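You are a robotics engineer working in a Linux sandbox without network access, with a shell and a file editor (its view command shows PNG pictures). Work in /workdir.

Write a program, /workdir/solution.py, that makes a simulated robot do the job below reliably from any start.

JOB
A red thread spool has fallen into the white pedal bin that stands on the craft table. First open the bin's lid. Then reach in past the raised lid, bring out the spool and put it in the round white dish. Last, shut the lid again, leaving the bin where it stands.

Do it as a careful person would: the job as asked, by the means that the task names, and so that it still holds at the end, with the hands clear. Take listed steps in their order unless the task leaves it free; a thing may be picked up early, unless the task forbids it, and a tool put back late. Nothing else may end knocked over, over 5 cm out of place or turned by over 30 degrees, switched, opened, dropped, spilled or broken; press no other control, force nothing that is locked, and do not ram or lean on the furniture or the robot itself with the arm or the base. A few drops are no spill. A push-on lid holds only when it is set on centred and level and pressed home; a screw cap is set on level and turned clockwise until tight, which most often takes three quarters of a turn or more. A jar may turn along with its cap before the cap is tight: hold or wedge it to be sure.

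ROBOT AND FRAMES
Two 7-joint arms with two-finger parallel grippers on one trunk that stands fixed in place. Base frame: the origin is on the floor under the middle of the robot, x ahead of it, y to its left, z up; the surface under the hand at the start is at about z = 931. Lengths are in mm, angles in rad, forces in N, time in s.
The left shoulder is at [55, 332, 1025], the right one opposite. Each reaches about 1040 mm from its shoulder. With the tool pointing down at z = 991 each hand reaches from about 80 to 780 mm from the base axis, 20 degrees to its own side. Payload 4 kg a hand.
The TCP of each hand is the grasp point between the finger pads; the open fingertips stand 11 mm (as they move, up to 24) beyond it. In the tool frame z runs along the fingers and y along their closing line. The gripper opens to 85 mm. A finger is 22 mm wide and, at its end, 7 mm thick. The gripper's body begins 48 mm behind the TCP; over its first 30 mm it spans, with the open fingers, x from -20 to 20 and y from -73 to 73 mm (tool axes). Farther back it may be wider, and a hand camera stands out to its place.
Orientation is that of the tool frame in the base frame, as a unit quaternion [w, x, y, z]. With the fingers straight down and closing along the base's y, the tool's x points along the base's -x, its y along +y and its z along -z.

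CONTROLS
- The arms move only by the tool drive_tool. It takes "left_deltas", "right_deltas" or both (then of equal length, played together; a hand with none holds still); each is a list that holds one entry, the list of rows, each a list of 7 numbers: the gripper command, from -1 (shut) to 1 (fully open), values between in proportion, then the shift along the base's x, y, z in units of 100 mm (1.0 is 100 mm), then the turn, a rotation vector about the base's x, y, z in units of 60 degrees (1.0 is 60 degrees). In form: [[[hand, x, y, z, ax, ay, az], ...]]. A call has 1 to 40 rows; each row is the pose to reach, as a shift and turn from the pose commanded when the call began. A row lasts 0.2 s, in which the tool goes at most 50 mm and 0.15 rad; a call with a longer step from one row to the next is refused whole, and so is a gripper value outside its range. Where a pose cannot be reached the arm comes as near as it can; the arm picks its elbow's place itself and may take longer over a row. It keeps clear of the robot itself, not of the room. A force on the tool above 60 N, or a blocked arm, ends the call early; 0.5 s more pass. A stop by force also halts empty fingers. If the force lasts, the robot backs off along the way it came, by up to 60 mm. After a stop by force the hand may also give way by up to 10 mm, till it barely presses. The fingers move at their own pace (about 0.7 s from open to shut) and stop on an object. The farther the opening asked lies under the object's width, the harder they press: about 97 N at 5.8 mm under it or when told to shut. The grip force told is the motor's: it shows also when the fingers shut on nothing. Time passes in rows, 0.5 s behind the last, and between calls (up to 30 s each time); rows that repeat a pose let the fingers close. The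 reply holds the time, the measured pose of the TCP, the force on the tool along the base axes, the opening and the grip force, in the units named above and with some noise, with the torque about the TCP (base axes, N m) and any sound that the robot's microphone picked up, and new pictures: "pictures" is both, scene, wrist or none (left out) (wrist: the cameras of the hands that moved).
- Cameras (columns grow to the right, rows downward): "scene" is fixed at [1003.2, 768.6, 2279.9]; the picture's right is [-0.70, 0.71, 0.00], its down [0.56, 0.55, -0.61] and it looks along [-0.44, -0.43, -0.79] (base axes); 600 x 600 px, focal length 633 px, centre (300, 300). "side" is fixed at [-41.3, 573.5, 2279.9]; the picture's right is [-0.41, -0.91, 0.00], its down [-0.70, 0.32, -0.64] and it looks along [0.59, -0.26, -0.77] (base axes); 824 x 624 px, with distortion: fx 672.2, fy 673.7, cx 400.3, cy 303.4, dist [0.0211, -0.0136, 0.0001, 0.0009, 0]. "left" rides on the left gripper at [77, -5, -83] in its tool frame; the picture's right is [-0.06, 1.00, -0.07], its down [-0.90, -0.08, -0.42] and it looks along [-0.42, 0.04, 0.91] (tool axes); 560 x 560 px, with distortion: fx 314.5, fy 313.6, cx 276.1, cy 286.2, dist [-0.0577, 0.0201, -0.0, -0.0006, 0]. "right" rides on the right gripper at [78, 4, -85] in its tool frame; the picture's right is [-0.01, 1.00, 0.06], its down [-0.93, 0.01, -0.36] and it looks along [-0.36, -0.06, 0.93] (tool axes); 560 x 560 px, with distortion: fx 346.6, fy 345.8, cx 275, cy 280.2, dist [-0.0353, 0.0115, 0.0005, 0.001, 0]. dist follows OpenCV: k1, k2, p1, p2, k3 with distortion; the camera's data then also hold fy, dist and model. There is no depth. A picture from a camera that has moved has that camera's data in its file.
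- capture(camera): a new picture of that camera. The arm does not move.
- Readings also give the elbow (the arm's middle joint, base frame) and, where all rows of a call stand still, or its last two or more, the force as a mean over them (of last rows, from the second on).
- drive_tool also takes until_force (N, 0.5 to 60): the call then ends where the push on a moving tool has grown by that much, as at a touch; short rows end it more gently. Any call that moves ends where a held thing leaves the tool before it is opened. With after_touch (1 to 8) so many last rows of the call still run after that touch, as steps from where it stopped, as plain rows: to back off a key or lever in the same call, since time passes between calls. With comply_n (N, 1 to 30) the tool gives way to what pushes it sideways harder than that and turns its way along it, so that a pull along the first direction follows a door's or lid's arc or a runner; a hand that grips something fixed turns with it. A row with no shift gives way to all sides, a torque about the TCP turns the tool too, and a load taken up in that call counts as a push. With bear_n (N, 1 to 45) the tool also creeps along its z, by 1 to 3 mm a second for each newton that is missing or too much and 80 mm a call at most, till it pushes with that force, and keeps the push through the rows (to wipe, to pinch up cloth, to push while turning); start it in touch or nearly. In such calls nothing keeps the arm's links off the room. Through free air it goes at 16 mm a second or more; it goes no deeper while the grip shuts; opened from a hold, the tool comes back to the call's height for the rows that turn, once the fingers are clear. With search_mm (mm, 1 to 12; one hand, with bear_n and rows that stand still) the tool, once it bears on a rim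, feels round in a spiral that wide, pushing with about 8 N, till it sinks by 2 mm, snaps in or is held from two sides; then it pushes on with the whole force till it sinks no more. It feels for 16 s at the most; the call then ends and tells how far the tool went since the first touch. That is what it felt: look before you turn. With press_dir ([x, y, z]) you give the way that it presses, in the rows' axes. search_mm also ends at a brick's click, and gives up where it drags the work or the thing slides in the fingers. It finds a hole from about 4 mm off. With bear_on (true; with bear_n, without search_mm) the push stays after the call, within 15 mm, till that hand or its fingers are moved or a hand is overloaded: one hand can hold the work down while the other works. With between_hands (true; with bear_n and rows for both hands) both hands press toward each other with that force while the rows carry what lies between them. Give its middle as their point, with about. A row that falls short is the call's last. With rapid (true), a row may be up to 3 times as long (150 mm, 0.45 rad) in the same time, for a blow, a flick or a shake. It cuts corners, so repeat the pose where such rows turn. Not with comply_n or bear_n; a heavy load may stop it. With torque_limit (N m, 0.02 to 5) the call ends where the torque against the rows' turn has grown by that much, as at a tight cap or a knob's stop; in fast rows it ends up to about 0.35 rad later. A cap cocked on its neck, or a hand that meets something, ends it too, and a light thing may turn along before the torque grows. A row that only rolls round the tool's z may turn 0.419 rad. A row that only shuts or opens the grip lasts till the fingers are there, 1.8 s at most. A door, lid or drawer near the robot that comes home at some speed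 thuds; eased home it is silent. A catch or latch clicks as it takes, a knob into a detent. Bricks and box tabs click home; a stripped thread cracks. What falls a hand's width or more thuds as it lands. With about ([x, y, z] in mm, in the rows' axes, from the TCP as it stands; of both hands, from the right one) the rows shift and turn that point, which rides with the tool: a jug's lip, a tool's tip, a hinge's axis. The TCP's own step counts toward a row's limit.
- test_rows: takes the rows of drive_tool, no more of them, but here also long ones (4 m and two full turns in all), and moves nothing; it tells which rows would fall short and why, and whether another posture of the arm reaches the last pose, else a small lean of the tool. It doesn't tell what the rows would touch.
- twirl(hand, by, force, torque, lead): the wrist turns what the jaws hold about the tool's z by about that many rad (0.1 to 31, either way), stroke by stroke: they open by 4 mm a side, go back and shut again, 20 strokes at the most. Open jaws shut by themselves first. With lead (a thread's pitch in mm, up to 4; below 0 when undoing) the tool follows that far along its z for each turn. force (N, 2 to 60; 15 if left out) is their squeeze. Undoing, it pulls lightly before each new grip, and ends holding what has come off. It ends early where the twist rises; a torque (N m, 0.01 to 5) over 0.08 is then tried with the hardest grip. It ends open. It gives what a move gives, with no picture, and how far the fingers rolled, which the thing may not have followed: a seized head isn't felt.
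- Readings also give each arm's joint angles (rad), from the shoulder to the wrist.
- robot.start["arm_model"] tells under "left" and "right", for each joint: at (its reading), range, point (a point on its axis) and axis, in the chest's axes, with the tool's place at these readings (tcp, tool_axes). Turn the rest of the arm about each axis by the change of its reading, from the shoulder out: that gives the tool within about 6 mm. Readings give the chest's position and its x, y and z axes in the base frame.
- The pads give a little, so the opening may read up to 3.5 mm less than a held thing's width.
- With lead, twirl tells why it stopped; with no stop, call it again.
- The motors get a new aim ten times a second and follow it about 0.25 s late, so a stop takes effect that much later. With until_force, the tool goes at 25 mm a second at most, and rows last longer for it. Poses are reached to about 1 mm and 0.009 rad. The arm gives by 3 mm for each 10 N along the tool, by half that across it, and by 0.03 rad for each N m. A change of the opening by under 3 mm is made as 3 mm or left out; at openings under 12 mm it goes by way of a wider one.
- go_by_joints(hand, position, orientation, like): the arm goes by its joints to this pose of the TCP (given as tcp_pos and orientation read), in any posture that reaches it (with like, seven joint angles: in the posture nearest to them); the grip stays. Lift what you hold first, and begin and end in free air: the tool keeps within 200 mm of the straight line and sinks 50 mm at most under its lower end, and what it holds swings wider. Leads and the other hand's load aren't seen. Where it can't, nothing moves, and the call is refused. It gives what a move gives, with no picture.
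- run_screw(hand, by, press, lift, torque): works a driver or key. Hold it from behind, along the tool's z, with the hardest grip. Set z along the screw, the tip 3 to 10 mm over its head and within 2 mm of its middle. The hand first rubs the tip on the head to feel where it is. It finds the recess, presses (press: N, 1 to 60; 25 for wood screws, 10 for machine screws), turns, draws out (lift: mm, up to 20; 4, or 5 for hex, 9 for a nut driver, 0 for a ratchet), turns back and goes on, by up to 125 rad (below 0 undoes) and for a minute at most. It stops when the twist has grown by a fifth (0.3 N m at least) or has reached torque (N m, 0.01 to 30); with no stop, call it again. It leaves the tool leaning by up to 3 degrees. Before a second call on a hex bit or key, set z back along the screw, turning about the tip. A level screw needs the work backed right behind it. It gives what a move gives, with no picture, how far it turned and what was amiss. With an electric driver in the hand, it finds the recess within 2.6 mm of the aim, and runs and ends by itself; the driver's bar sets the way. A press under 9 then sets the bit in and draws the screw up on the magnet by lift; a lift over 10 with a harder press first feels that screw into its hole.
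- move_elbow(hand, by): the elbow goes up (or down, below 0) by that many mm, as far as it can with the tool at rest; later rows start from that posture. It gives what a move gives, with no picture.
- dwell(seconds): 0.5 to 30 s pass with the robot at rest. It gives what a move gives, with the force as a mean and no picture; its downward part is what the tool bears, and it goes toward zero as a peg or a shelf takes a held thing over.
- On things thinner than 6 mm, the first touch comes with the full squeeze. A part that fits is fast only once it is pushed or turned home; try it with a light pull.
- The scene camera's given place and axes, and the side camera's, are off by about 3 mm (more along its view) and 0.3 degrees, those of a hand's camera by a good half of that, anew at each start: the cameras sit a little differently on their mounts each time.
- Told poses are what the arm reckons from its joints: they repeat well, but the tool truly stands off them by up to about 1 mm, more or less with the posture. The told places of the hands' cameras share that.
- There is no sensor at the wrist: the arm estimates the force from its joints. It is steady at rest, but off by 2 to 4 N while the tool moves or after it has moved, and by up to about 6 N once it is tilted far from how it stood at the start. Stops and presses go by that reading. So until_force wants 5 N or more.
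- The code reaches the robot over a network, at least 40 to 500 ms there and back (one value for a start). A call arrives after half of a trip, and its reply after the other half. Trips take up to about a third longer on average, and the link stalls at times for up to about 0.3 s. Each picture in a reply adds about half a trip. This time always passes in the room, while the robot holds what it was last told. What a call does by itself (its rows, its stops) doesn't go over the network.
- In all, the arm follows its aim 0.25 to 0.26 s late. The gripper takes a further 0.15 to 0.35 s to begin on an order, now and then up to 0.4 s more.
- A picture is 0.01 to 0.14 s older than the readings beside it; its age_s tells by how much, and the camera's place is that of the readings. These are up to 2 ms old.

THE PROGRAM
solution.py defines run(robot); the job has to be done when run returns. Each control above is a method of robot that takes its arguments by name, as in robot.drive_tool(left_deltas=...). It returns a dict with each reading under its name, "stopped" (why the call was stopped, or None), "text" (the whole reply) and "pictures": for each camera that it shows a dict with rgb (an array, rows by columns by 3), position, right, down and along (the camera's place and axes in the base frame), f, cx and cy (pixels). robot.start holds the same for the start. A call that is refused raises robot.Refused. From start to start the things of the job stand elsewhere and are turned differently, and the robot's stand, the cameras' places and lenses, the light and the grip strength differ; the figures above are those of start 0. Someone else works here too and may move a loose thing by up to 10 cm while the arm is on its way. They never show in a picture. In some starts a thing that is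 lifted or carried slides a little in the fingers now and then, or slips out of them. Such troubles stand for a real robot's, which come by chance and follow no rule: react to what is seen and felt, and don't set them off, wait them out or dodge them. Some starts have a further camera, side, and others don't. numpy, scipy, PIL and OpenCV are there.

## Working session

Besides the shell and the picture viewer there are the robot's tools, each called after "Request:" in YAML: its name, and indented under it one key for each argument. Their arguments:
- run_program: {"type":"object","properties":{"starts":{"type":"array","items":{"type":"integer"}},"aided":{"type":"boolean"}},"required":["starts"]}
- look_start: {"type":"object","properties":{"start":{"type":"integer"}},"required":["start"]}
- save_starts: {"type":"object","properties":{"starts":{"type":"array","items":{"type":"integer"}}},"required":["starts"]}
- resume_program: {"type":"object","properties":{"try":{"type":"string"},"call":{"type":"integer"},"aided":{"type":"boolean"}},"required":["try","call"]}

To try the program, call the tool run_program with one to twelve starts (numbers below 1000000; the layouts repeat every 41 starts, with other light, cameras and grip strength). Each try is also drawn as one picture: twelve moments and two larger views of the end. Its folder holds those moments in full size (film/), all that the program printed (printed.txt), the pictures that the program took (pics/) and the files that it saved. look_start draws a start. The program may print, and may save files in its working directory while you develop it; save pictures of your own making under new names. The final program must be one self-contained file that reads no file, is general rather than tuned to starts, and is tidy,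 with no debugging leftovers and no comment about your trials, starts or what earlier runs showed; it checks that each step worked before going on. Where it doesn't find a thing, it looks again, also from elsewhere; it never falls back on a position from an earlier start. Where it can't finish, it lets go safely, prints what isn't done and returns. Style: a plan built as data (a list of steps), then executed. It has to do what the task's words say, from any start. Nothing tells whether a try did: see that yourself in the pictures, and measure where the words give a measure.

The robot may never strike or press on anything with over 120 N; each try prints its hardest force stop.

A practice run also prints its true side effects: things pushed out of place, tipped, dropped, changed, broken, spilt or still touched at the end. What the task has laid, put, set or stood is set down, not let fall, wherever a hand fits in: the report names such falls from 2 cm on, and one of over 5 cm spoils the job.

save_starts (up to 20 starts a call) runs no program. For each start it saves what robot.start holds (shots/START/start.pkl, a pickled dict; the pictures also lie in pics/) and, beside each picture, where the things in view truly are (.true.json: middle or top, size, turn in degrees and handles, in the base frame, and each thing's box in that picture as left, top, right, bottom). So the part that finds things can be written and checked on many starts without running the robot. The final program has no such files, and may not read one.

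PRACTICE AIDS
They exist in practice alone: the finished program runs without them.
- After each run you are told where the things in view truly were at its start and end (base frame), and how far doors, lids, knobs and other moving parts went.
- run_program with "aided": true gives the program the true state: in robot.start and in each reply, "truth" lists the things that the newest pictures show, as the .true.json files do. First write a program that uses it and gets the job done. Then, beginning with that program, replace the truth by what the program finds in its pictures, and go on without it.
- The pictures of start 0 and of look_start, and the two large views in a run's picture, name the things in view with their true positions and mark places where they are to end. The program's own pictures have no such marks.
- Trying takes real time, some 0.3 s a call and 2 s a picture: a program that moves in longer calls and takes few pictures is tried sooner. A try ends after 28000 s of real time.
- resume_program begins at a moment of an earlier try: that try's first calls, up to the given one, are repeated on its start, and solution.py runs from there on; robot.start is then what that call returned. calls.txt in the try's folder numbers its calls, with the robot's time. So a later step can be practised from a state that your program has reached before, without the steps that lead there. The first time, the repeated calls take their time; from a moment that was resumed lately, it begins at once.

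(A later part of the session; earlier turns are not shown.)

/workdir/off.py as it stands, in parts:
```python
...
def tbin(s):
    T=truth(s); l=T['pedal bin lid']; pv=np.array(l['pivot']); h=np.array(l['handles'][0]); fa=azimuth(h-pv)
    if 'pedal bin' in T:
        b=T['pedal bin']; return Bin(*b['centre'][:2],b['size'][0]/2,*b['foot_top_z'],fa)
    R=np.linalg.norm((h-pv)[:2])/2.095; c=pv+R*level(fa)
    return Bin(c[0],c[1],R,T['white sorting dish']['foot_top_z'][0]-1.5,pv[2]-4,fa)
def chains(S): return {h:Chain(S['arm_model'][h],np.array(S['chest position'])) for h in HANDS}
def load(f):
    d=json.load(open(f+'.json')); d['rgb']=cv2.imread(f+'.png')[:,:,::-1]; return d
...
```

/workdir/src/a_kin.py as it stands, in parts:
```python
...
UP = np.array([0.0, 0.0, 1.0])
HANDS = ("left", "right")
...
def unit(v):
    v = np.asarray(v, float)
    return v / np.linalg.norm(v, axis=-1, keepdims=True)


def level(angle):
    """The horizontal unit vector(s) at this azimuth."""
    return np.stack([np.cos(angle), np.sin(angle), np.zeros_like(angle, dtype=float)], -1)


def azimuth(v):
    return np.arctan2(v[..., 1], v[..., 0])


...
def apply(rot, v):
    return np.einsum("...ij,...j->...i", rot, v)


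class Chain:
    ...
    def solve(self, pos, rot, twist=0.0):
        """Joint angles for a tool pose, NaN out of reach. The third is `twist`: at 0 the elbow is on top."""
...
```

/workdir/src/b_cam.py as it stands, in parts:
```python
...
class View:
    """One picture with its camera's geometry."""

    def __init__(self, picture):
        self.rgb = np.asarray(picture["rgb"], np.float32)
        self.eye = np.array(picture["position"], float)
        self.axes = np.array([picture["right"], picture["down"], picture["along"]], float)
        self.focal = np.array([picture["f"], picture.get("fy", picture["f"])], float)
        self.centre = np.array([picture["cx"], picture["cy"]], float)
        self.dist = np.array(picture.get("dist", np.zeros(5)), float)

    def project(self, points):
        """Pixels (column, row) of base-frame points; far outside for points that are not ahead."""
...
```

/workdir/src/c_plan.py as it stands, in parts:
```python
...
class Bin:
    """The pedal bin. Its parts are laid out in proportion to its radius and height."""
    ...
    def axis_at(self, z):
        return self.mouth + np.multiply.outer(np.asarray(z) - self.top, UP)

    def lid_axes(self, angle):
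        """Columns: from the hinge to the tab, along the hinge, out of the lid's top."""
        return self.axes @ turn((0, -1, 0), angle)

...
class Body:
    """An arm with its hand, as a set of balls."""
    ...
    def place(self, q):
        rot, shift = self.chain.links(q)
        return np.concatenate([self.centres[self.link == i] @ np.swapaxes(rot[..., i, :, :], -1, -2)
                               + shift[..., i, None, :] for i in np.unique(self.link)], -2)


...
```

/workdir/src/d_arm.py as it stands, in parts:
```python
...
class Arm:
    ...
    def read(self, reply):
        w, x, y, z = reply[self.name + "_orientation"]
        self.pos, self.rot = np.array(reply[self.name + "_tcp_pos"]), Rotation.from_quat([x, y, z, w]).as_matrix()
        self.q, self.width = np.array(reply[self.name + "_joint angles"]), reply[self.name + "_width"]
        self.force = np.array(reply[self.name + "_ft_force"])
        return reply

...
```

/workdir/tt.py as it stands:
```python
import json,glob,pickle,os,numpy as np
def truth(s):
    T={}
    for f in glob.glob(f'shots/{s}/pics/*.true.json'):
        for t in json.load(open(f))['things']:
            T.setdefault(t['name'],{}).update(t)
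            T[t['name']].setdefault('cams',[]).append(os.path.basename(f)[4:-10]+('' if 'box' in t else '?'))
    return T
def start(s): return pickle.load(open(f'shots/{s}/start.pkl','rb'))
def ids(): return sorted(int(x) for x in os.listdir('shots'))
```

```bash
cd /workdir
cat > data.py <<'E'
from off import *
import pickle
def shots(*pats):
    out=[]
    for pat in pats:
      for r in sorted(glob.glob(f'runs/{pat}')):
        if not os.path.exists(r+'/shots.pkl'): continue
        sh=pickle.load(open(r+'/shots.pkl','rb')); fs=[f[:-4] for f in sorted(glob.glob(r+'/pics/*.png')) if '/000_' not in f]
        s=int(r.split('start')[1])
        for (tag,cam,T,rd),f in zip(sh,fs): out.append(dict(run=r[5:],s=s,tag=tag,cam=cam,T=T,rd=rd,file=f))
    return out
def view(sh): return View(load(sh['file']))
def sbin(sh):
    """true bin at a shot, and lid angle"""
    B=tbin(sh['s']%41); l=sh['T']['pedal bin lid']
    f=np.cross(unit(l['axis']),UP); f=f*np.sign(f@level(B.facing))
    p0=np.array(truth(sh['s']%41)['pedal bin lid']['pivot'])
    if np.linalg.norm(p0-l['pivot'])>1.5:
        c=np.array(l['pivot'])+B.radius*f; B=Bin(c[0],c[1],B.radius,B.foot,B.top,azimuth(f))
    return B,np.radians(l['now'])
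def tile(ims,n,out='/tmp/m.png'):
    ims=[np.clip(i,0,255).astype(np.uint8) for i in ims]
    while len(ims)%n: ims.append(ims[0]*0)
    cv2.imwrite(out,np.vstack([np.hstack(ims[i:i+n]) for i in range(0,len(ims),n)])[:,:,::-1])
def crop(v,centre,half,size,pts=(),label='',gain=1):
    k=size/(2*half); M=np.array([[k,0,size/2-k*centre[0]],[0,k,size/2-k*centre[1]]])
    im=np.clip(cv2.warpAffine(v.rgb*gain,M,(size,size),flags=cv2.INTER_CUBIC),0,255).astype(np.uint8)
    for P,col in zip(pts,[(0,255,0),(255,0,255),(0,255,255),(255,255,0),(255,0,0),(0,0,255)]*4):
        for u in np.reshape(P,(-1,2)):
            if np.all(np.abs(u)<5000): cv2.circle(im,tuple(int(x) for x in np.round((M@[*u,1])*8)),8,col,-1,cv2.LINE_AA,3)
    cv2.putText(im,label,(3,14),0,0.45,(255,255,0),1); return im
E
cat > t1.py <<'E'
from data import *
D=shots('023*','024*'); print(len(D))
ims=[]
for r in ('023_start0','023_start9','024_start23'):
    b=[d for d in D if d['run']==r]
    for d in b[1:4]:
        v=view(d); B,l=sbin(d); R=B.radius; a=np.linspace(0,6.28,60)
        tab=[B.mouth+B.axes@[x*R,y*R,6] for x,y in ((0.93,.31),(1.19,.31),(1.19,-.31),(0.93,-.31),(1.19,0))]
        pts=[v.project(B.mouth+0.98*R*level(a)),v.project(B.axis_at(B.foot)+R*level(a)),v.project(np.array(tab))]
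        c=v.project(B.mouth-(80 if d['tag']=='bin' else 0)*UP); ims.append(crop(v,c,170,640,pts,r))
tile(ims,3)
E
python3 t1.py
```

```text
644
```

View /tmp/m.png

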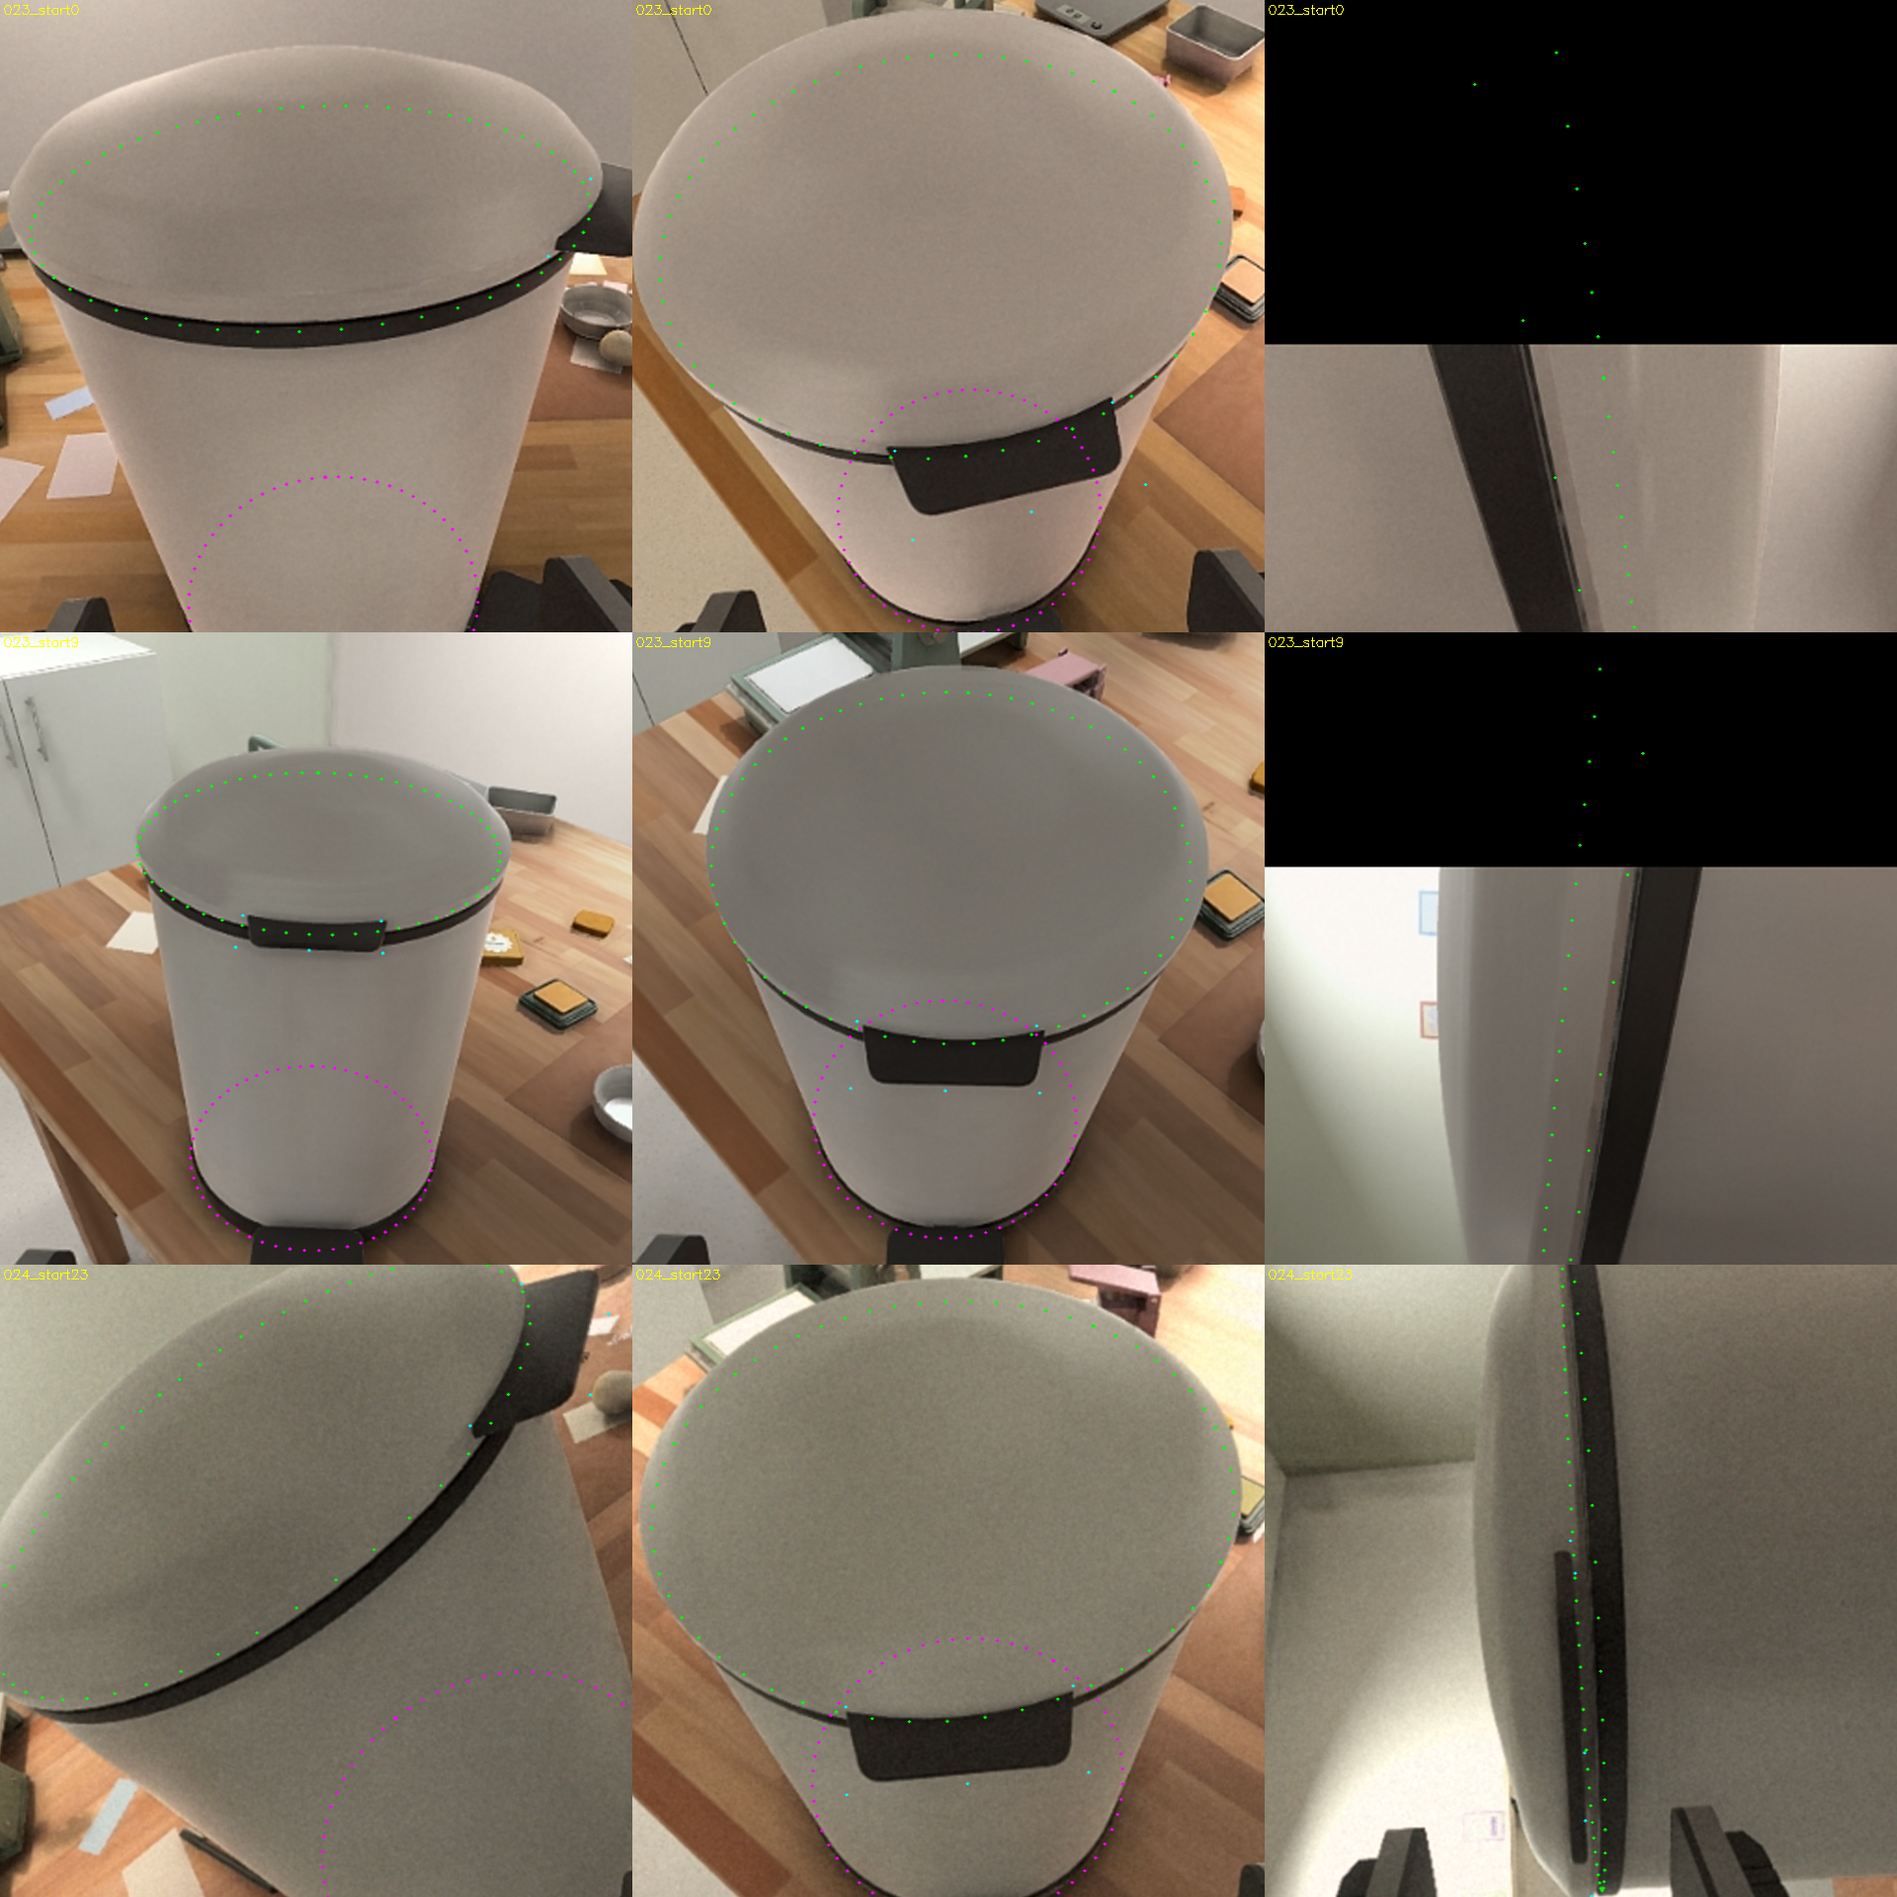

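```bash
cd /workdir && python3 - <<'E'
c=open('src/b_cam.py').read()
c=c.replace('''    """One picture with its camera's geometry."""

    def __init__(self, picture):
''','''    """One picture with its camera's geometry, and the balls of the arms that may hide things in it."""

    def __init__(self, picture, arms=(np.zeros((0, 3)), np.zeros(0))):
        self.arms = arms
''')
c+='''
    def shows(self, points):
        pixels = self.project(points)
        framed = np.all((pixels > 3) & (pixels < np.array(self.rgb.shape[1::-1]) - 4), -1)
        centres, radii = self.arms[0] - self.eye, self.arms[1] + 6
        sight = points - self.eye
        ahead = unit(sight) @ centres.T
        hidden = ((ahead > radii) & (ahead < np.linalg.norm(sight, axis=-1, keepdims=True))
                  & (np.sum(centres ** 2, -1) - ahead ** 2 < radii ** 2))
        return framed & ~hidden.any(-1)

    def colours(self, points):
        return sample(self.rgb, self.project(points))

    @cached_property
    def slopes(self):
        return slopes(self.rgb, 1.0)

    def trace(self, outline, reach):
        """Look for the edges of an outline, a list of (line of points, whether it is dark on its left).

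        Gives for each point the nearest clear edge within `reach` pixels, the direction across the
        line, and how clear the edge is, from 0 to 1; NaN where the picture does not show the point.
        """
        points = np.concatenate([line for line, _ in outline])
        dark = np.concatenate([np.full((len(line), 1), shade) for line, shade in outline])
        pixels = self.project(points)
        along = unit(self.project(points + 0.01 * np.concatenate([np.gradient(line, axis=0) for line, _ in outline]))
                     - pixels + 1e-9)
        across = along[:, ::-1] * [-1, 1]
        offsets = np.linspace(-reach - 1, reach + 1, 25)
        probes = pixels[:, None] + offsets[:, None] * across[:, None]
        slope = np.stack([sample(s, probes) for s in self.slopes], -1)
        rise, ripple = apply(slope, across[:, None]), np.linalg.norm(apply(slope, along[:, None]), axis=-1)
        edge = np.where(dark, rise.mean(-1) * 3 ** 0.5, np.linalg.norm(rise, axis=-1))
        peak = (edge >= ndimage.maximum_filter1d(edge, 3)) & (np.abs(offsets) <= reach)
        clear = peak * np.tanh(np.maximum(edge - 1.5 * ripple - 0.006, 0) / np.where(dark, 0.16, 0.04))
        clear *= 1 - 0.5 * (offsets / reach) ** 2
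        return probes[np.arange(len(points)), clear.argmax(1)], across, np.where(self.shows(points), clear.max(1), np.nan)

    def circles(self, middle, extent, step, radii, count):
        """The likeliest level circles at the height of `middle` and within `extent` of it: (centre, radius)."""
        xs, ys = (np.arange(-e, e, step) for e in extent)
        places = middle + np.stack(np.broadcast_arrays(xs, ys[:, None], 0.0), -1)
        gx, gy = slopes(self.colours(places), 1.3)
        edges = np.sum((gx + 1j * gy) ** 2, -1)
        edges /= np.abs(edges) + 0.03 ** 2
        scores = []
        for radius in radii / step:
            span = np.arange(-int(radius) - 4, int(radius) + 5)
            spot = span + 1j * span[:, None]
            ring = np.exp(-(np.abs(spot) - radius) ** 2 / 2)
            ring = ring / ring.sum() * np.exp(2j * np.angle(spot))
            scores.append(cv2.filter2D(edges.real, -1, ring.real) + cv2.filter2D(edges.imag, -1, ring.imag))
        score, size, found = np.max(scores, 0), radii[np.argmax(scores, 0)], []
        for _ in range(count):
            best = np.unravel_index(score.argmax(), score.shape)
            found.append((places[best], size[best]))
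            score[np.linalg.norm(places - places[best], axis=-1) < 0.3 * size[best]] = -1
        return found


def sample(image, pixels):
    flat = np.asarray(pixels, np.float32).reshape(-1, pixels.shape[-2], 2)
    values = cv2.remap(image, flat, None, cv2.INTER_LINEAR, borderMode=cv2.BORDER_REPLICATE)
    return values.reshape(pixels.shape[:-1] + image.shape[2:])


def slopes(rgb, blur):
    """How fast each colour changes along the rows and down the columns, as a share of the brightness."""
    smooth = cv2.GaussianBlur(rgb, (0, 0), blur)
    light = cv2.GaussianBlur(rgb.mean(-1), (0, 0), 4 * blur)[..., None] + 12
    return [cv2.Sobel(smooth, -1, *order, scale=1 / 8) / light for order in ((1, 0), (0, 1))]


def support(views, outline, params, reach):
    """How much of the outline, a function of the parameters and the eye, shows as edges: from 0 to 1."""
    clear = np.concatenate([view.trace(outline(params, view.eye), reach)[2] for view in views])
    return np.nansum(clear) / max(np.isfinite(clear).sum(), 0.3 * len(clear))


def best_of(views, outline, candidates, reach):
    return max(candidates, key=lambda params: support(views, outline, params, reach))


def fit(views, outline, params, spread, reaches=(7, 4, 2)):
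    """Adjust the parameters, each by about its `spread`, till the outline lies on the edges in all views.

    Each camera may be a little off its told place.
    """
    free = np.flatnonzero(spread)
    moves = np.diag(np.asarray(spread, float))[free]
    middle = outline(params, views[0].eye)[0][0].mean(0)
    doubts = np.array([[0.5 + 0.004 * np.linalg.norm(view.eye - middle)] for view in views])

    def outlines(x):
        shifts = doubts * x[len(free):].reshape(-1, 3)
        return [[(line + shift, dark) for line, dark in outline(params + x[:len(free)] @ moves, view.eye)]
                for view, shift in zip(views, shifts)]

    def misses(x):
        return np.concatenate([np.sum((view.project(np.concatenate([line for line, _ in lines])) - edge) * across, -1)
                               for view, lines, (edge, across, _) in zip(views, outlines(x), traces)])

    x = np.zeros(len(free) + 3 * len(views))
    for reach in np.repeat(reaches, 2):
        traces = [view.trace(lines, reach) for view, lines in zip(views, outlines(x))]
        clear = np.nan_to_num(np.concatenate([trace[2] for trace in traces]))
        miss, step = misses(x), np.zeros(len(x))
        effect = np.column_stack([(misses(x + 1e-4 * e) - miss) / 1e-4 for e in np.eye(len(x))])
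        for scale in (1.0, 0.6, 0.4, 0.3):
            weighted = effect.T * clear / (1 + ((miss + effect @ step) / (scale * reach)) ** 2) ** 2
            step = -np.linalg.solve(weighted @ effect + 2 * np.eye(len(x)), weighted @ miss + 2 * x)
        x += step
    return params + x[:len(free)] @ moves
'''
open('src/b_cam.py','w').write(c)
k=open('src/a_kin.py').read()
k="from functools import cached_property\n\n"+k
open('src/a_kin.py','w').write(k)
E
cat > t1.py <<'E'
from data import *
for s in ids():
    v=View(start(s)['pictures']['scene']); B=tbin(s); t=time.time()
    C=v.circles(np.array([600,0,1200.]),(550,1050),3.5,np.geomspace(80,190,36),6)
    z=B.top+9; k=(1200-v.eye[2])/(z-v.eye[2]); c=v.eye+k*(B.axis_at(z)-v.eye)
    e=[np.linalg.norm(p-c) for p,r in C]; i=int(np.argmin(e))
    print(s,i,round(e[i]),round(C[i][1]/k/B.radius,3),round(C[i][1]),round(time.time()-t,1),end=' | ')
E
python3 t1.py
```

```text
0 0 8 1.013 160 0.5 | 1 0 7 0.993 138 0.5 | 2 0 12 1.014 131 0.5 | 3 0 7 1.009 119 0.5 | 4 0 11 1.009 148 0.5 | 5 0 6 0.997 97 0.5 | 6 0 14 1.038 116 0.5 | 7 0 6 1.007 128 0.5 | 8 0 3 0.992 125 0.5 | 9 0 9 0.974 100 0.5 | 10 0 4 0.983 128 0.5 | 11 1 21 0.997 152 0.5 | 12 0 4 0.972 100 0.5 | 13 0 4 0.982 156 0.5 | 14 0 8 1.024 105 0.5 | 15 0 6 0.996 122 0.5 | 16 0 1 0.983 152 0.5 | 17 0 8 1.008 128 0.5 | 18 0 7 0.969 122 0.5 | 19 0 5 1.006 138 0.5 | 20 0 5 0.986 152 0.6 | 21 0 13 1.009 152 0.5 | 22 0 17 0.997 138 0.5 | 23 0 8 1.024 138 0.5 | 24 0 10 0.996 168 0.6 | 25 0 17 1.031 113 0.6 | 26 0 1 1.0 148 0.6 | 27 0 2 0.963 95 0.5 | 28 0 11 0.974 100 0.6 | 29 0 3 0.971 108 0.5 | 
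```

```bash
cd /workdir && cat > cal.py <<'E'
from data import *
K0=dict(band_r=0.975,band_z=0.027,body_r=0.965,base_r=0.965,base_z=0.07,foot_r=1.0,lid_r=0.98,lid0=-3.,lid1=0.027,lid2r=0.94,lid2=0.047,lid3=0.075,lid4=0.095,
 tab_e=1.18,tab_w0=0.30,tab_w1=0.275,tab_z0=0.,tab_z1=4.,ped_e=1.42,ped_w=0.36,ped_z=0.12,ped_z0=0.1,hin_w=0.3,hin_r=1.0,hin_z=0.1,mouth_r=0.975)
def lines(self,eye,lid,K):
    r,h=self.radius,self.height
    ahead,aside,above=(eye-self.mouth)@self.axes
    facing,half=azimuth(eye-self.mouth),np.arccos(min(r/np.hypot(ahead,aside),0.99))
    near=level(facing+half*np.linspace(-0.92,0.92,26))
    out=[(self.axis_at(self.top-K['band_z']*h)+K['band_r']*r*near,True),(self.axis_at(self.foot+K['base_z']*h)+K['base_r']*r*near[::-1],True)]
    out+=[(self.axis_at(self.foot+h*np.linspace(0.12,0.92,12))+K['body_r']*r*level(facing+side*half),False) for side in (-1,1)]
    axes=self.lid_axes(lid); middle=self.hinge+r*axes[:,0]; e=(eye-middle)@axes
    rad=r*np.array([K['lid_r'],K['lid_r'],K['lid2r'],0.8,0.5]); up=np.array([K['lid0'],K['lid1']*h,K['lid2']*h,K['lid3']*h,K['lid4']*h])
    around=level(np.linspace(0,2*np.pi,48,endpoint=False))
    k=np.argmax((rad-(around@e)[:,None])/np.maximum(np.abs(e[2]-up),1),1)
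    out.append((middle+(rad[k,None]*around+up[k,None]*UP)@axes.T,False))
    def plate(o,axes,x0,x1,w0,w1,z0,z1):
        e=(eye-o)@axes; res=[]; c=0.25*(x1-x0)
        for a,b,n,count in (((x0+c,-w0),(x1-c,-w1),(0,-1),5),((x1,c-w1),(x1,w1-c),(1,0),8),((x1-c,w1),(x0+c,w0),(0,1),5)):
            z=z0 if ((e[:2]-a)@n>0)==(e[2]>z0) else z1
            res.append((o+np.linspace([*a,z],[*b,z],count)[::1 if e[2]>z0 else -1]@axes.T,True))
        return res
    out+=plate(middle,axes,0.96*r,K['tab_e']*r,K['tab_w0']*r,K['tab_w1']*r,K['tab_z0'],K['tab_z1'])
    out+=plate(self.axis_at(self.foot),self.axes,0.98*r,K['ped_e']*r,K['ped_w']*r,K['ped_w']*r,K['ped_z0']*h,K['ped_z']*h)
    return out
def arms_of(d):
    S=start(d['s']%41); C=chains(S); cs=[];rs=[]
    for h in HANDS:
        b=Body(C[h],np.array([83,0,-97.]),d['rd'][h+'_width']); cs.append(b.place(np.array(d['rd'][h+'_joint angles']))); rs.append(b.radii)
    return np.concatenate(cs),np.concatenate(rs)
def aview(d): return View(load(d['file']),arms_of(d))
def show(v,ol,c,half,size,label='',reach=3,gain=1):
    P=np.concatenate([l for l,_ in ol]); e,a,cl=v.trace(ol,reach); px=v.project(P)
    return crop(v,c,half,size,[px[cl>0.4],px[cl<=0.4],px[np.isnan(cl)]],label,gain)
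if __name__=='__main__':
    D=shots('023*','024*'); ims=[]
    for r in ('023_start1','024_start16'):
        b=[d for d in D if d['run']==r]
        for d in [b[i] for i in (0,1,2,5,6,7,8)]+[b[-5]]:
            v=aview(d); B,l=sbin(d); m=B.mouth+(60 if l>1 else -100)*UP
            ims.append(show(v,lines(B,v.eye,l,K0),np.clip(v.project(m),150,450),min(300,v.focal[0]*300/np.linalg.norm(v.eye-m)),480,r+d['tag']))
    tile(ims,4)
E
python3 - <<'E'
import pickle
print(pickle.load(open('/workdir/runs/024_start16/shots.pkl','rb'))[0][3].keys())
E
python3 cal.py
```

```text
dict_keys(['stopped', 'taken'])Traceback (most recent call last):
  File "/workdir/cal.py", line 39, in <module>
    v=aview(d); B,l=sbin(d); m=B.mouth+(60 if l>1 else -100)*UP
  File "/workdir/cal.py", line 30, in aview
    def aview(d): return View(load(d['file']),arms_of(d))
                                              ~~~~~~~^^^
  File "/workdir/cal.py", line 28, in arms_of
    b=Body(C[h],np.array([83,0,-97.]),d['rd'][h+'_width']); cs.append(b.place(np.array(d['rd'][h+'_joint angles']))); rs.append(b.radii)
                                      ~~~~~~~^^^^^^^^^^^^
KeyError: 'left_width'
```

View /tmp/m.png

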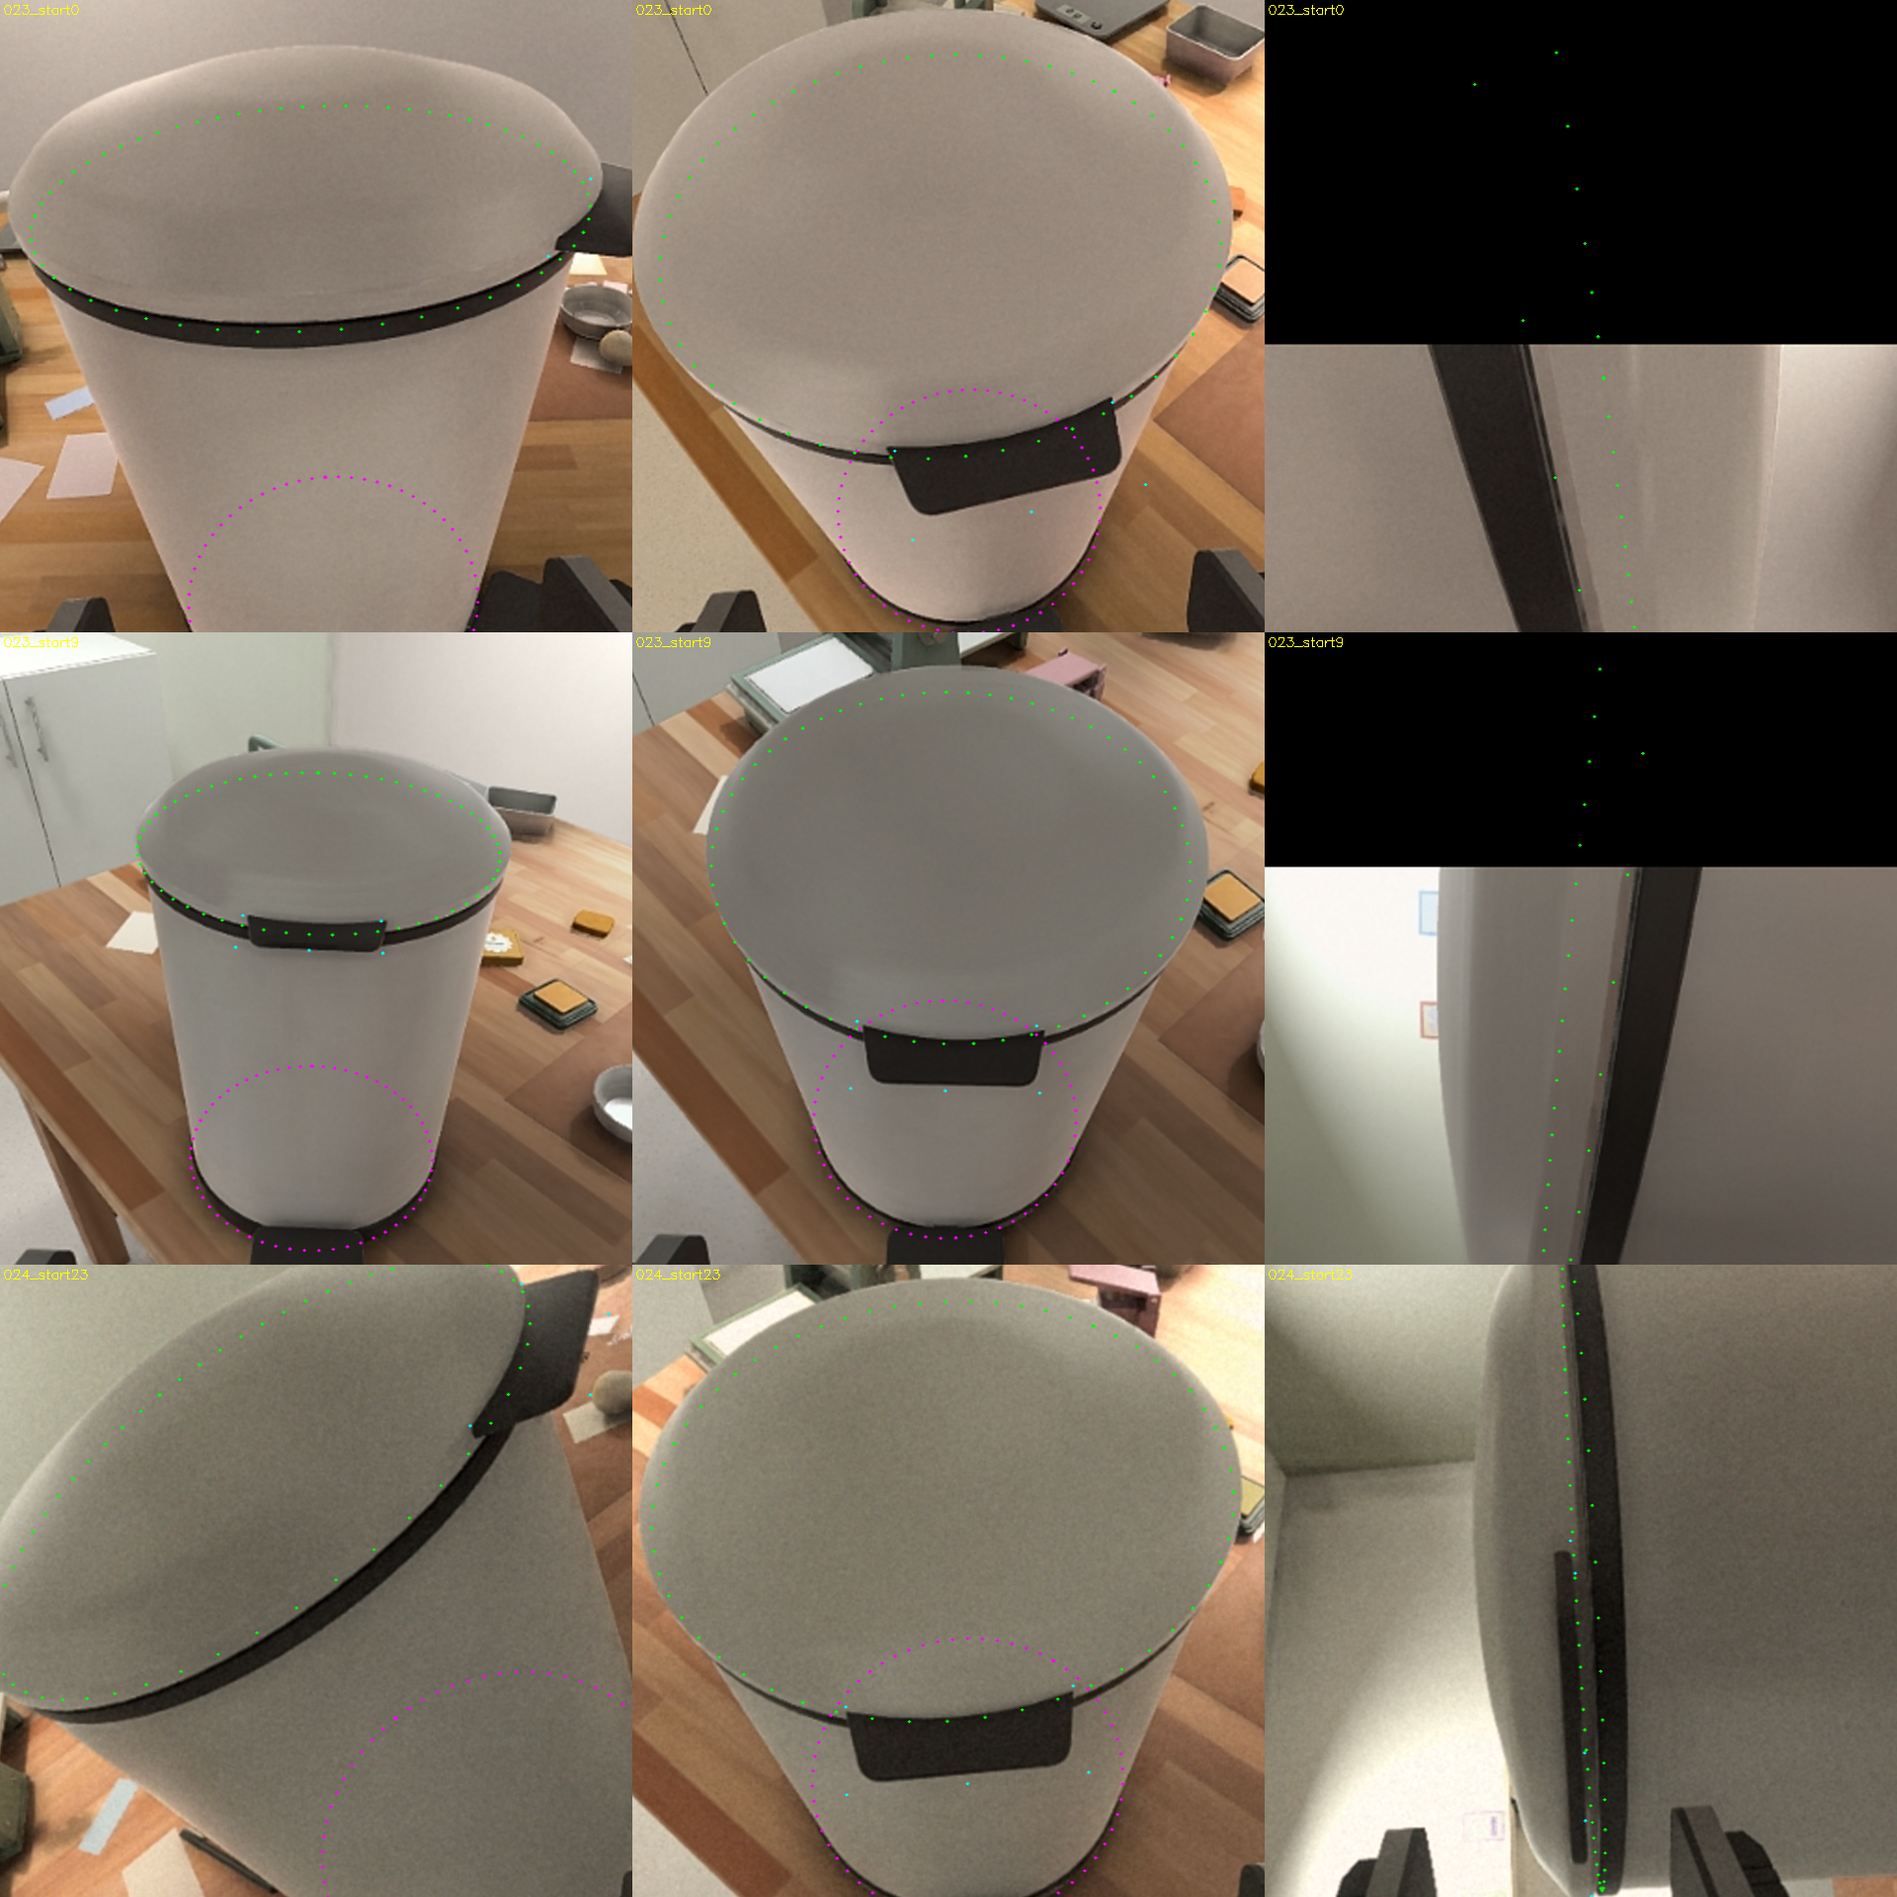

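```bash
cd /workdir && python3 - <<'E'
d=open('data.py').read()
d=d.replace('''        for (tag,cam,T,rd),f in zip(sh,fs):''','''        S=start(0); cur={h+k:S[h+k] for h in HANDS for k in ('_width','_joint angles')}; rds=[]
        for l in open(r+'/log.txt'):
            g=re.match(r'\\d+ \\S+ ([lr]) .* w (\\S+) q \\[(.*?)\\]',l)
            if g: h='left' if g[1]=='l' else 'right'; cur[h+'_width']=float(g[2]); cur[h+'_joint angles']=[float(x) for x in g[3].split()]
            if re.match(r'\\d+ capture',l): rds.append(dict(cur))
        for (tag,cam,T,_),f,rd in zip(sh,fs,rds):''').replace('import pickle','import pickle,re')
open('data.py','w').write(d)
E
python3 cal.py && echo ok
```

```text
ok
```

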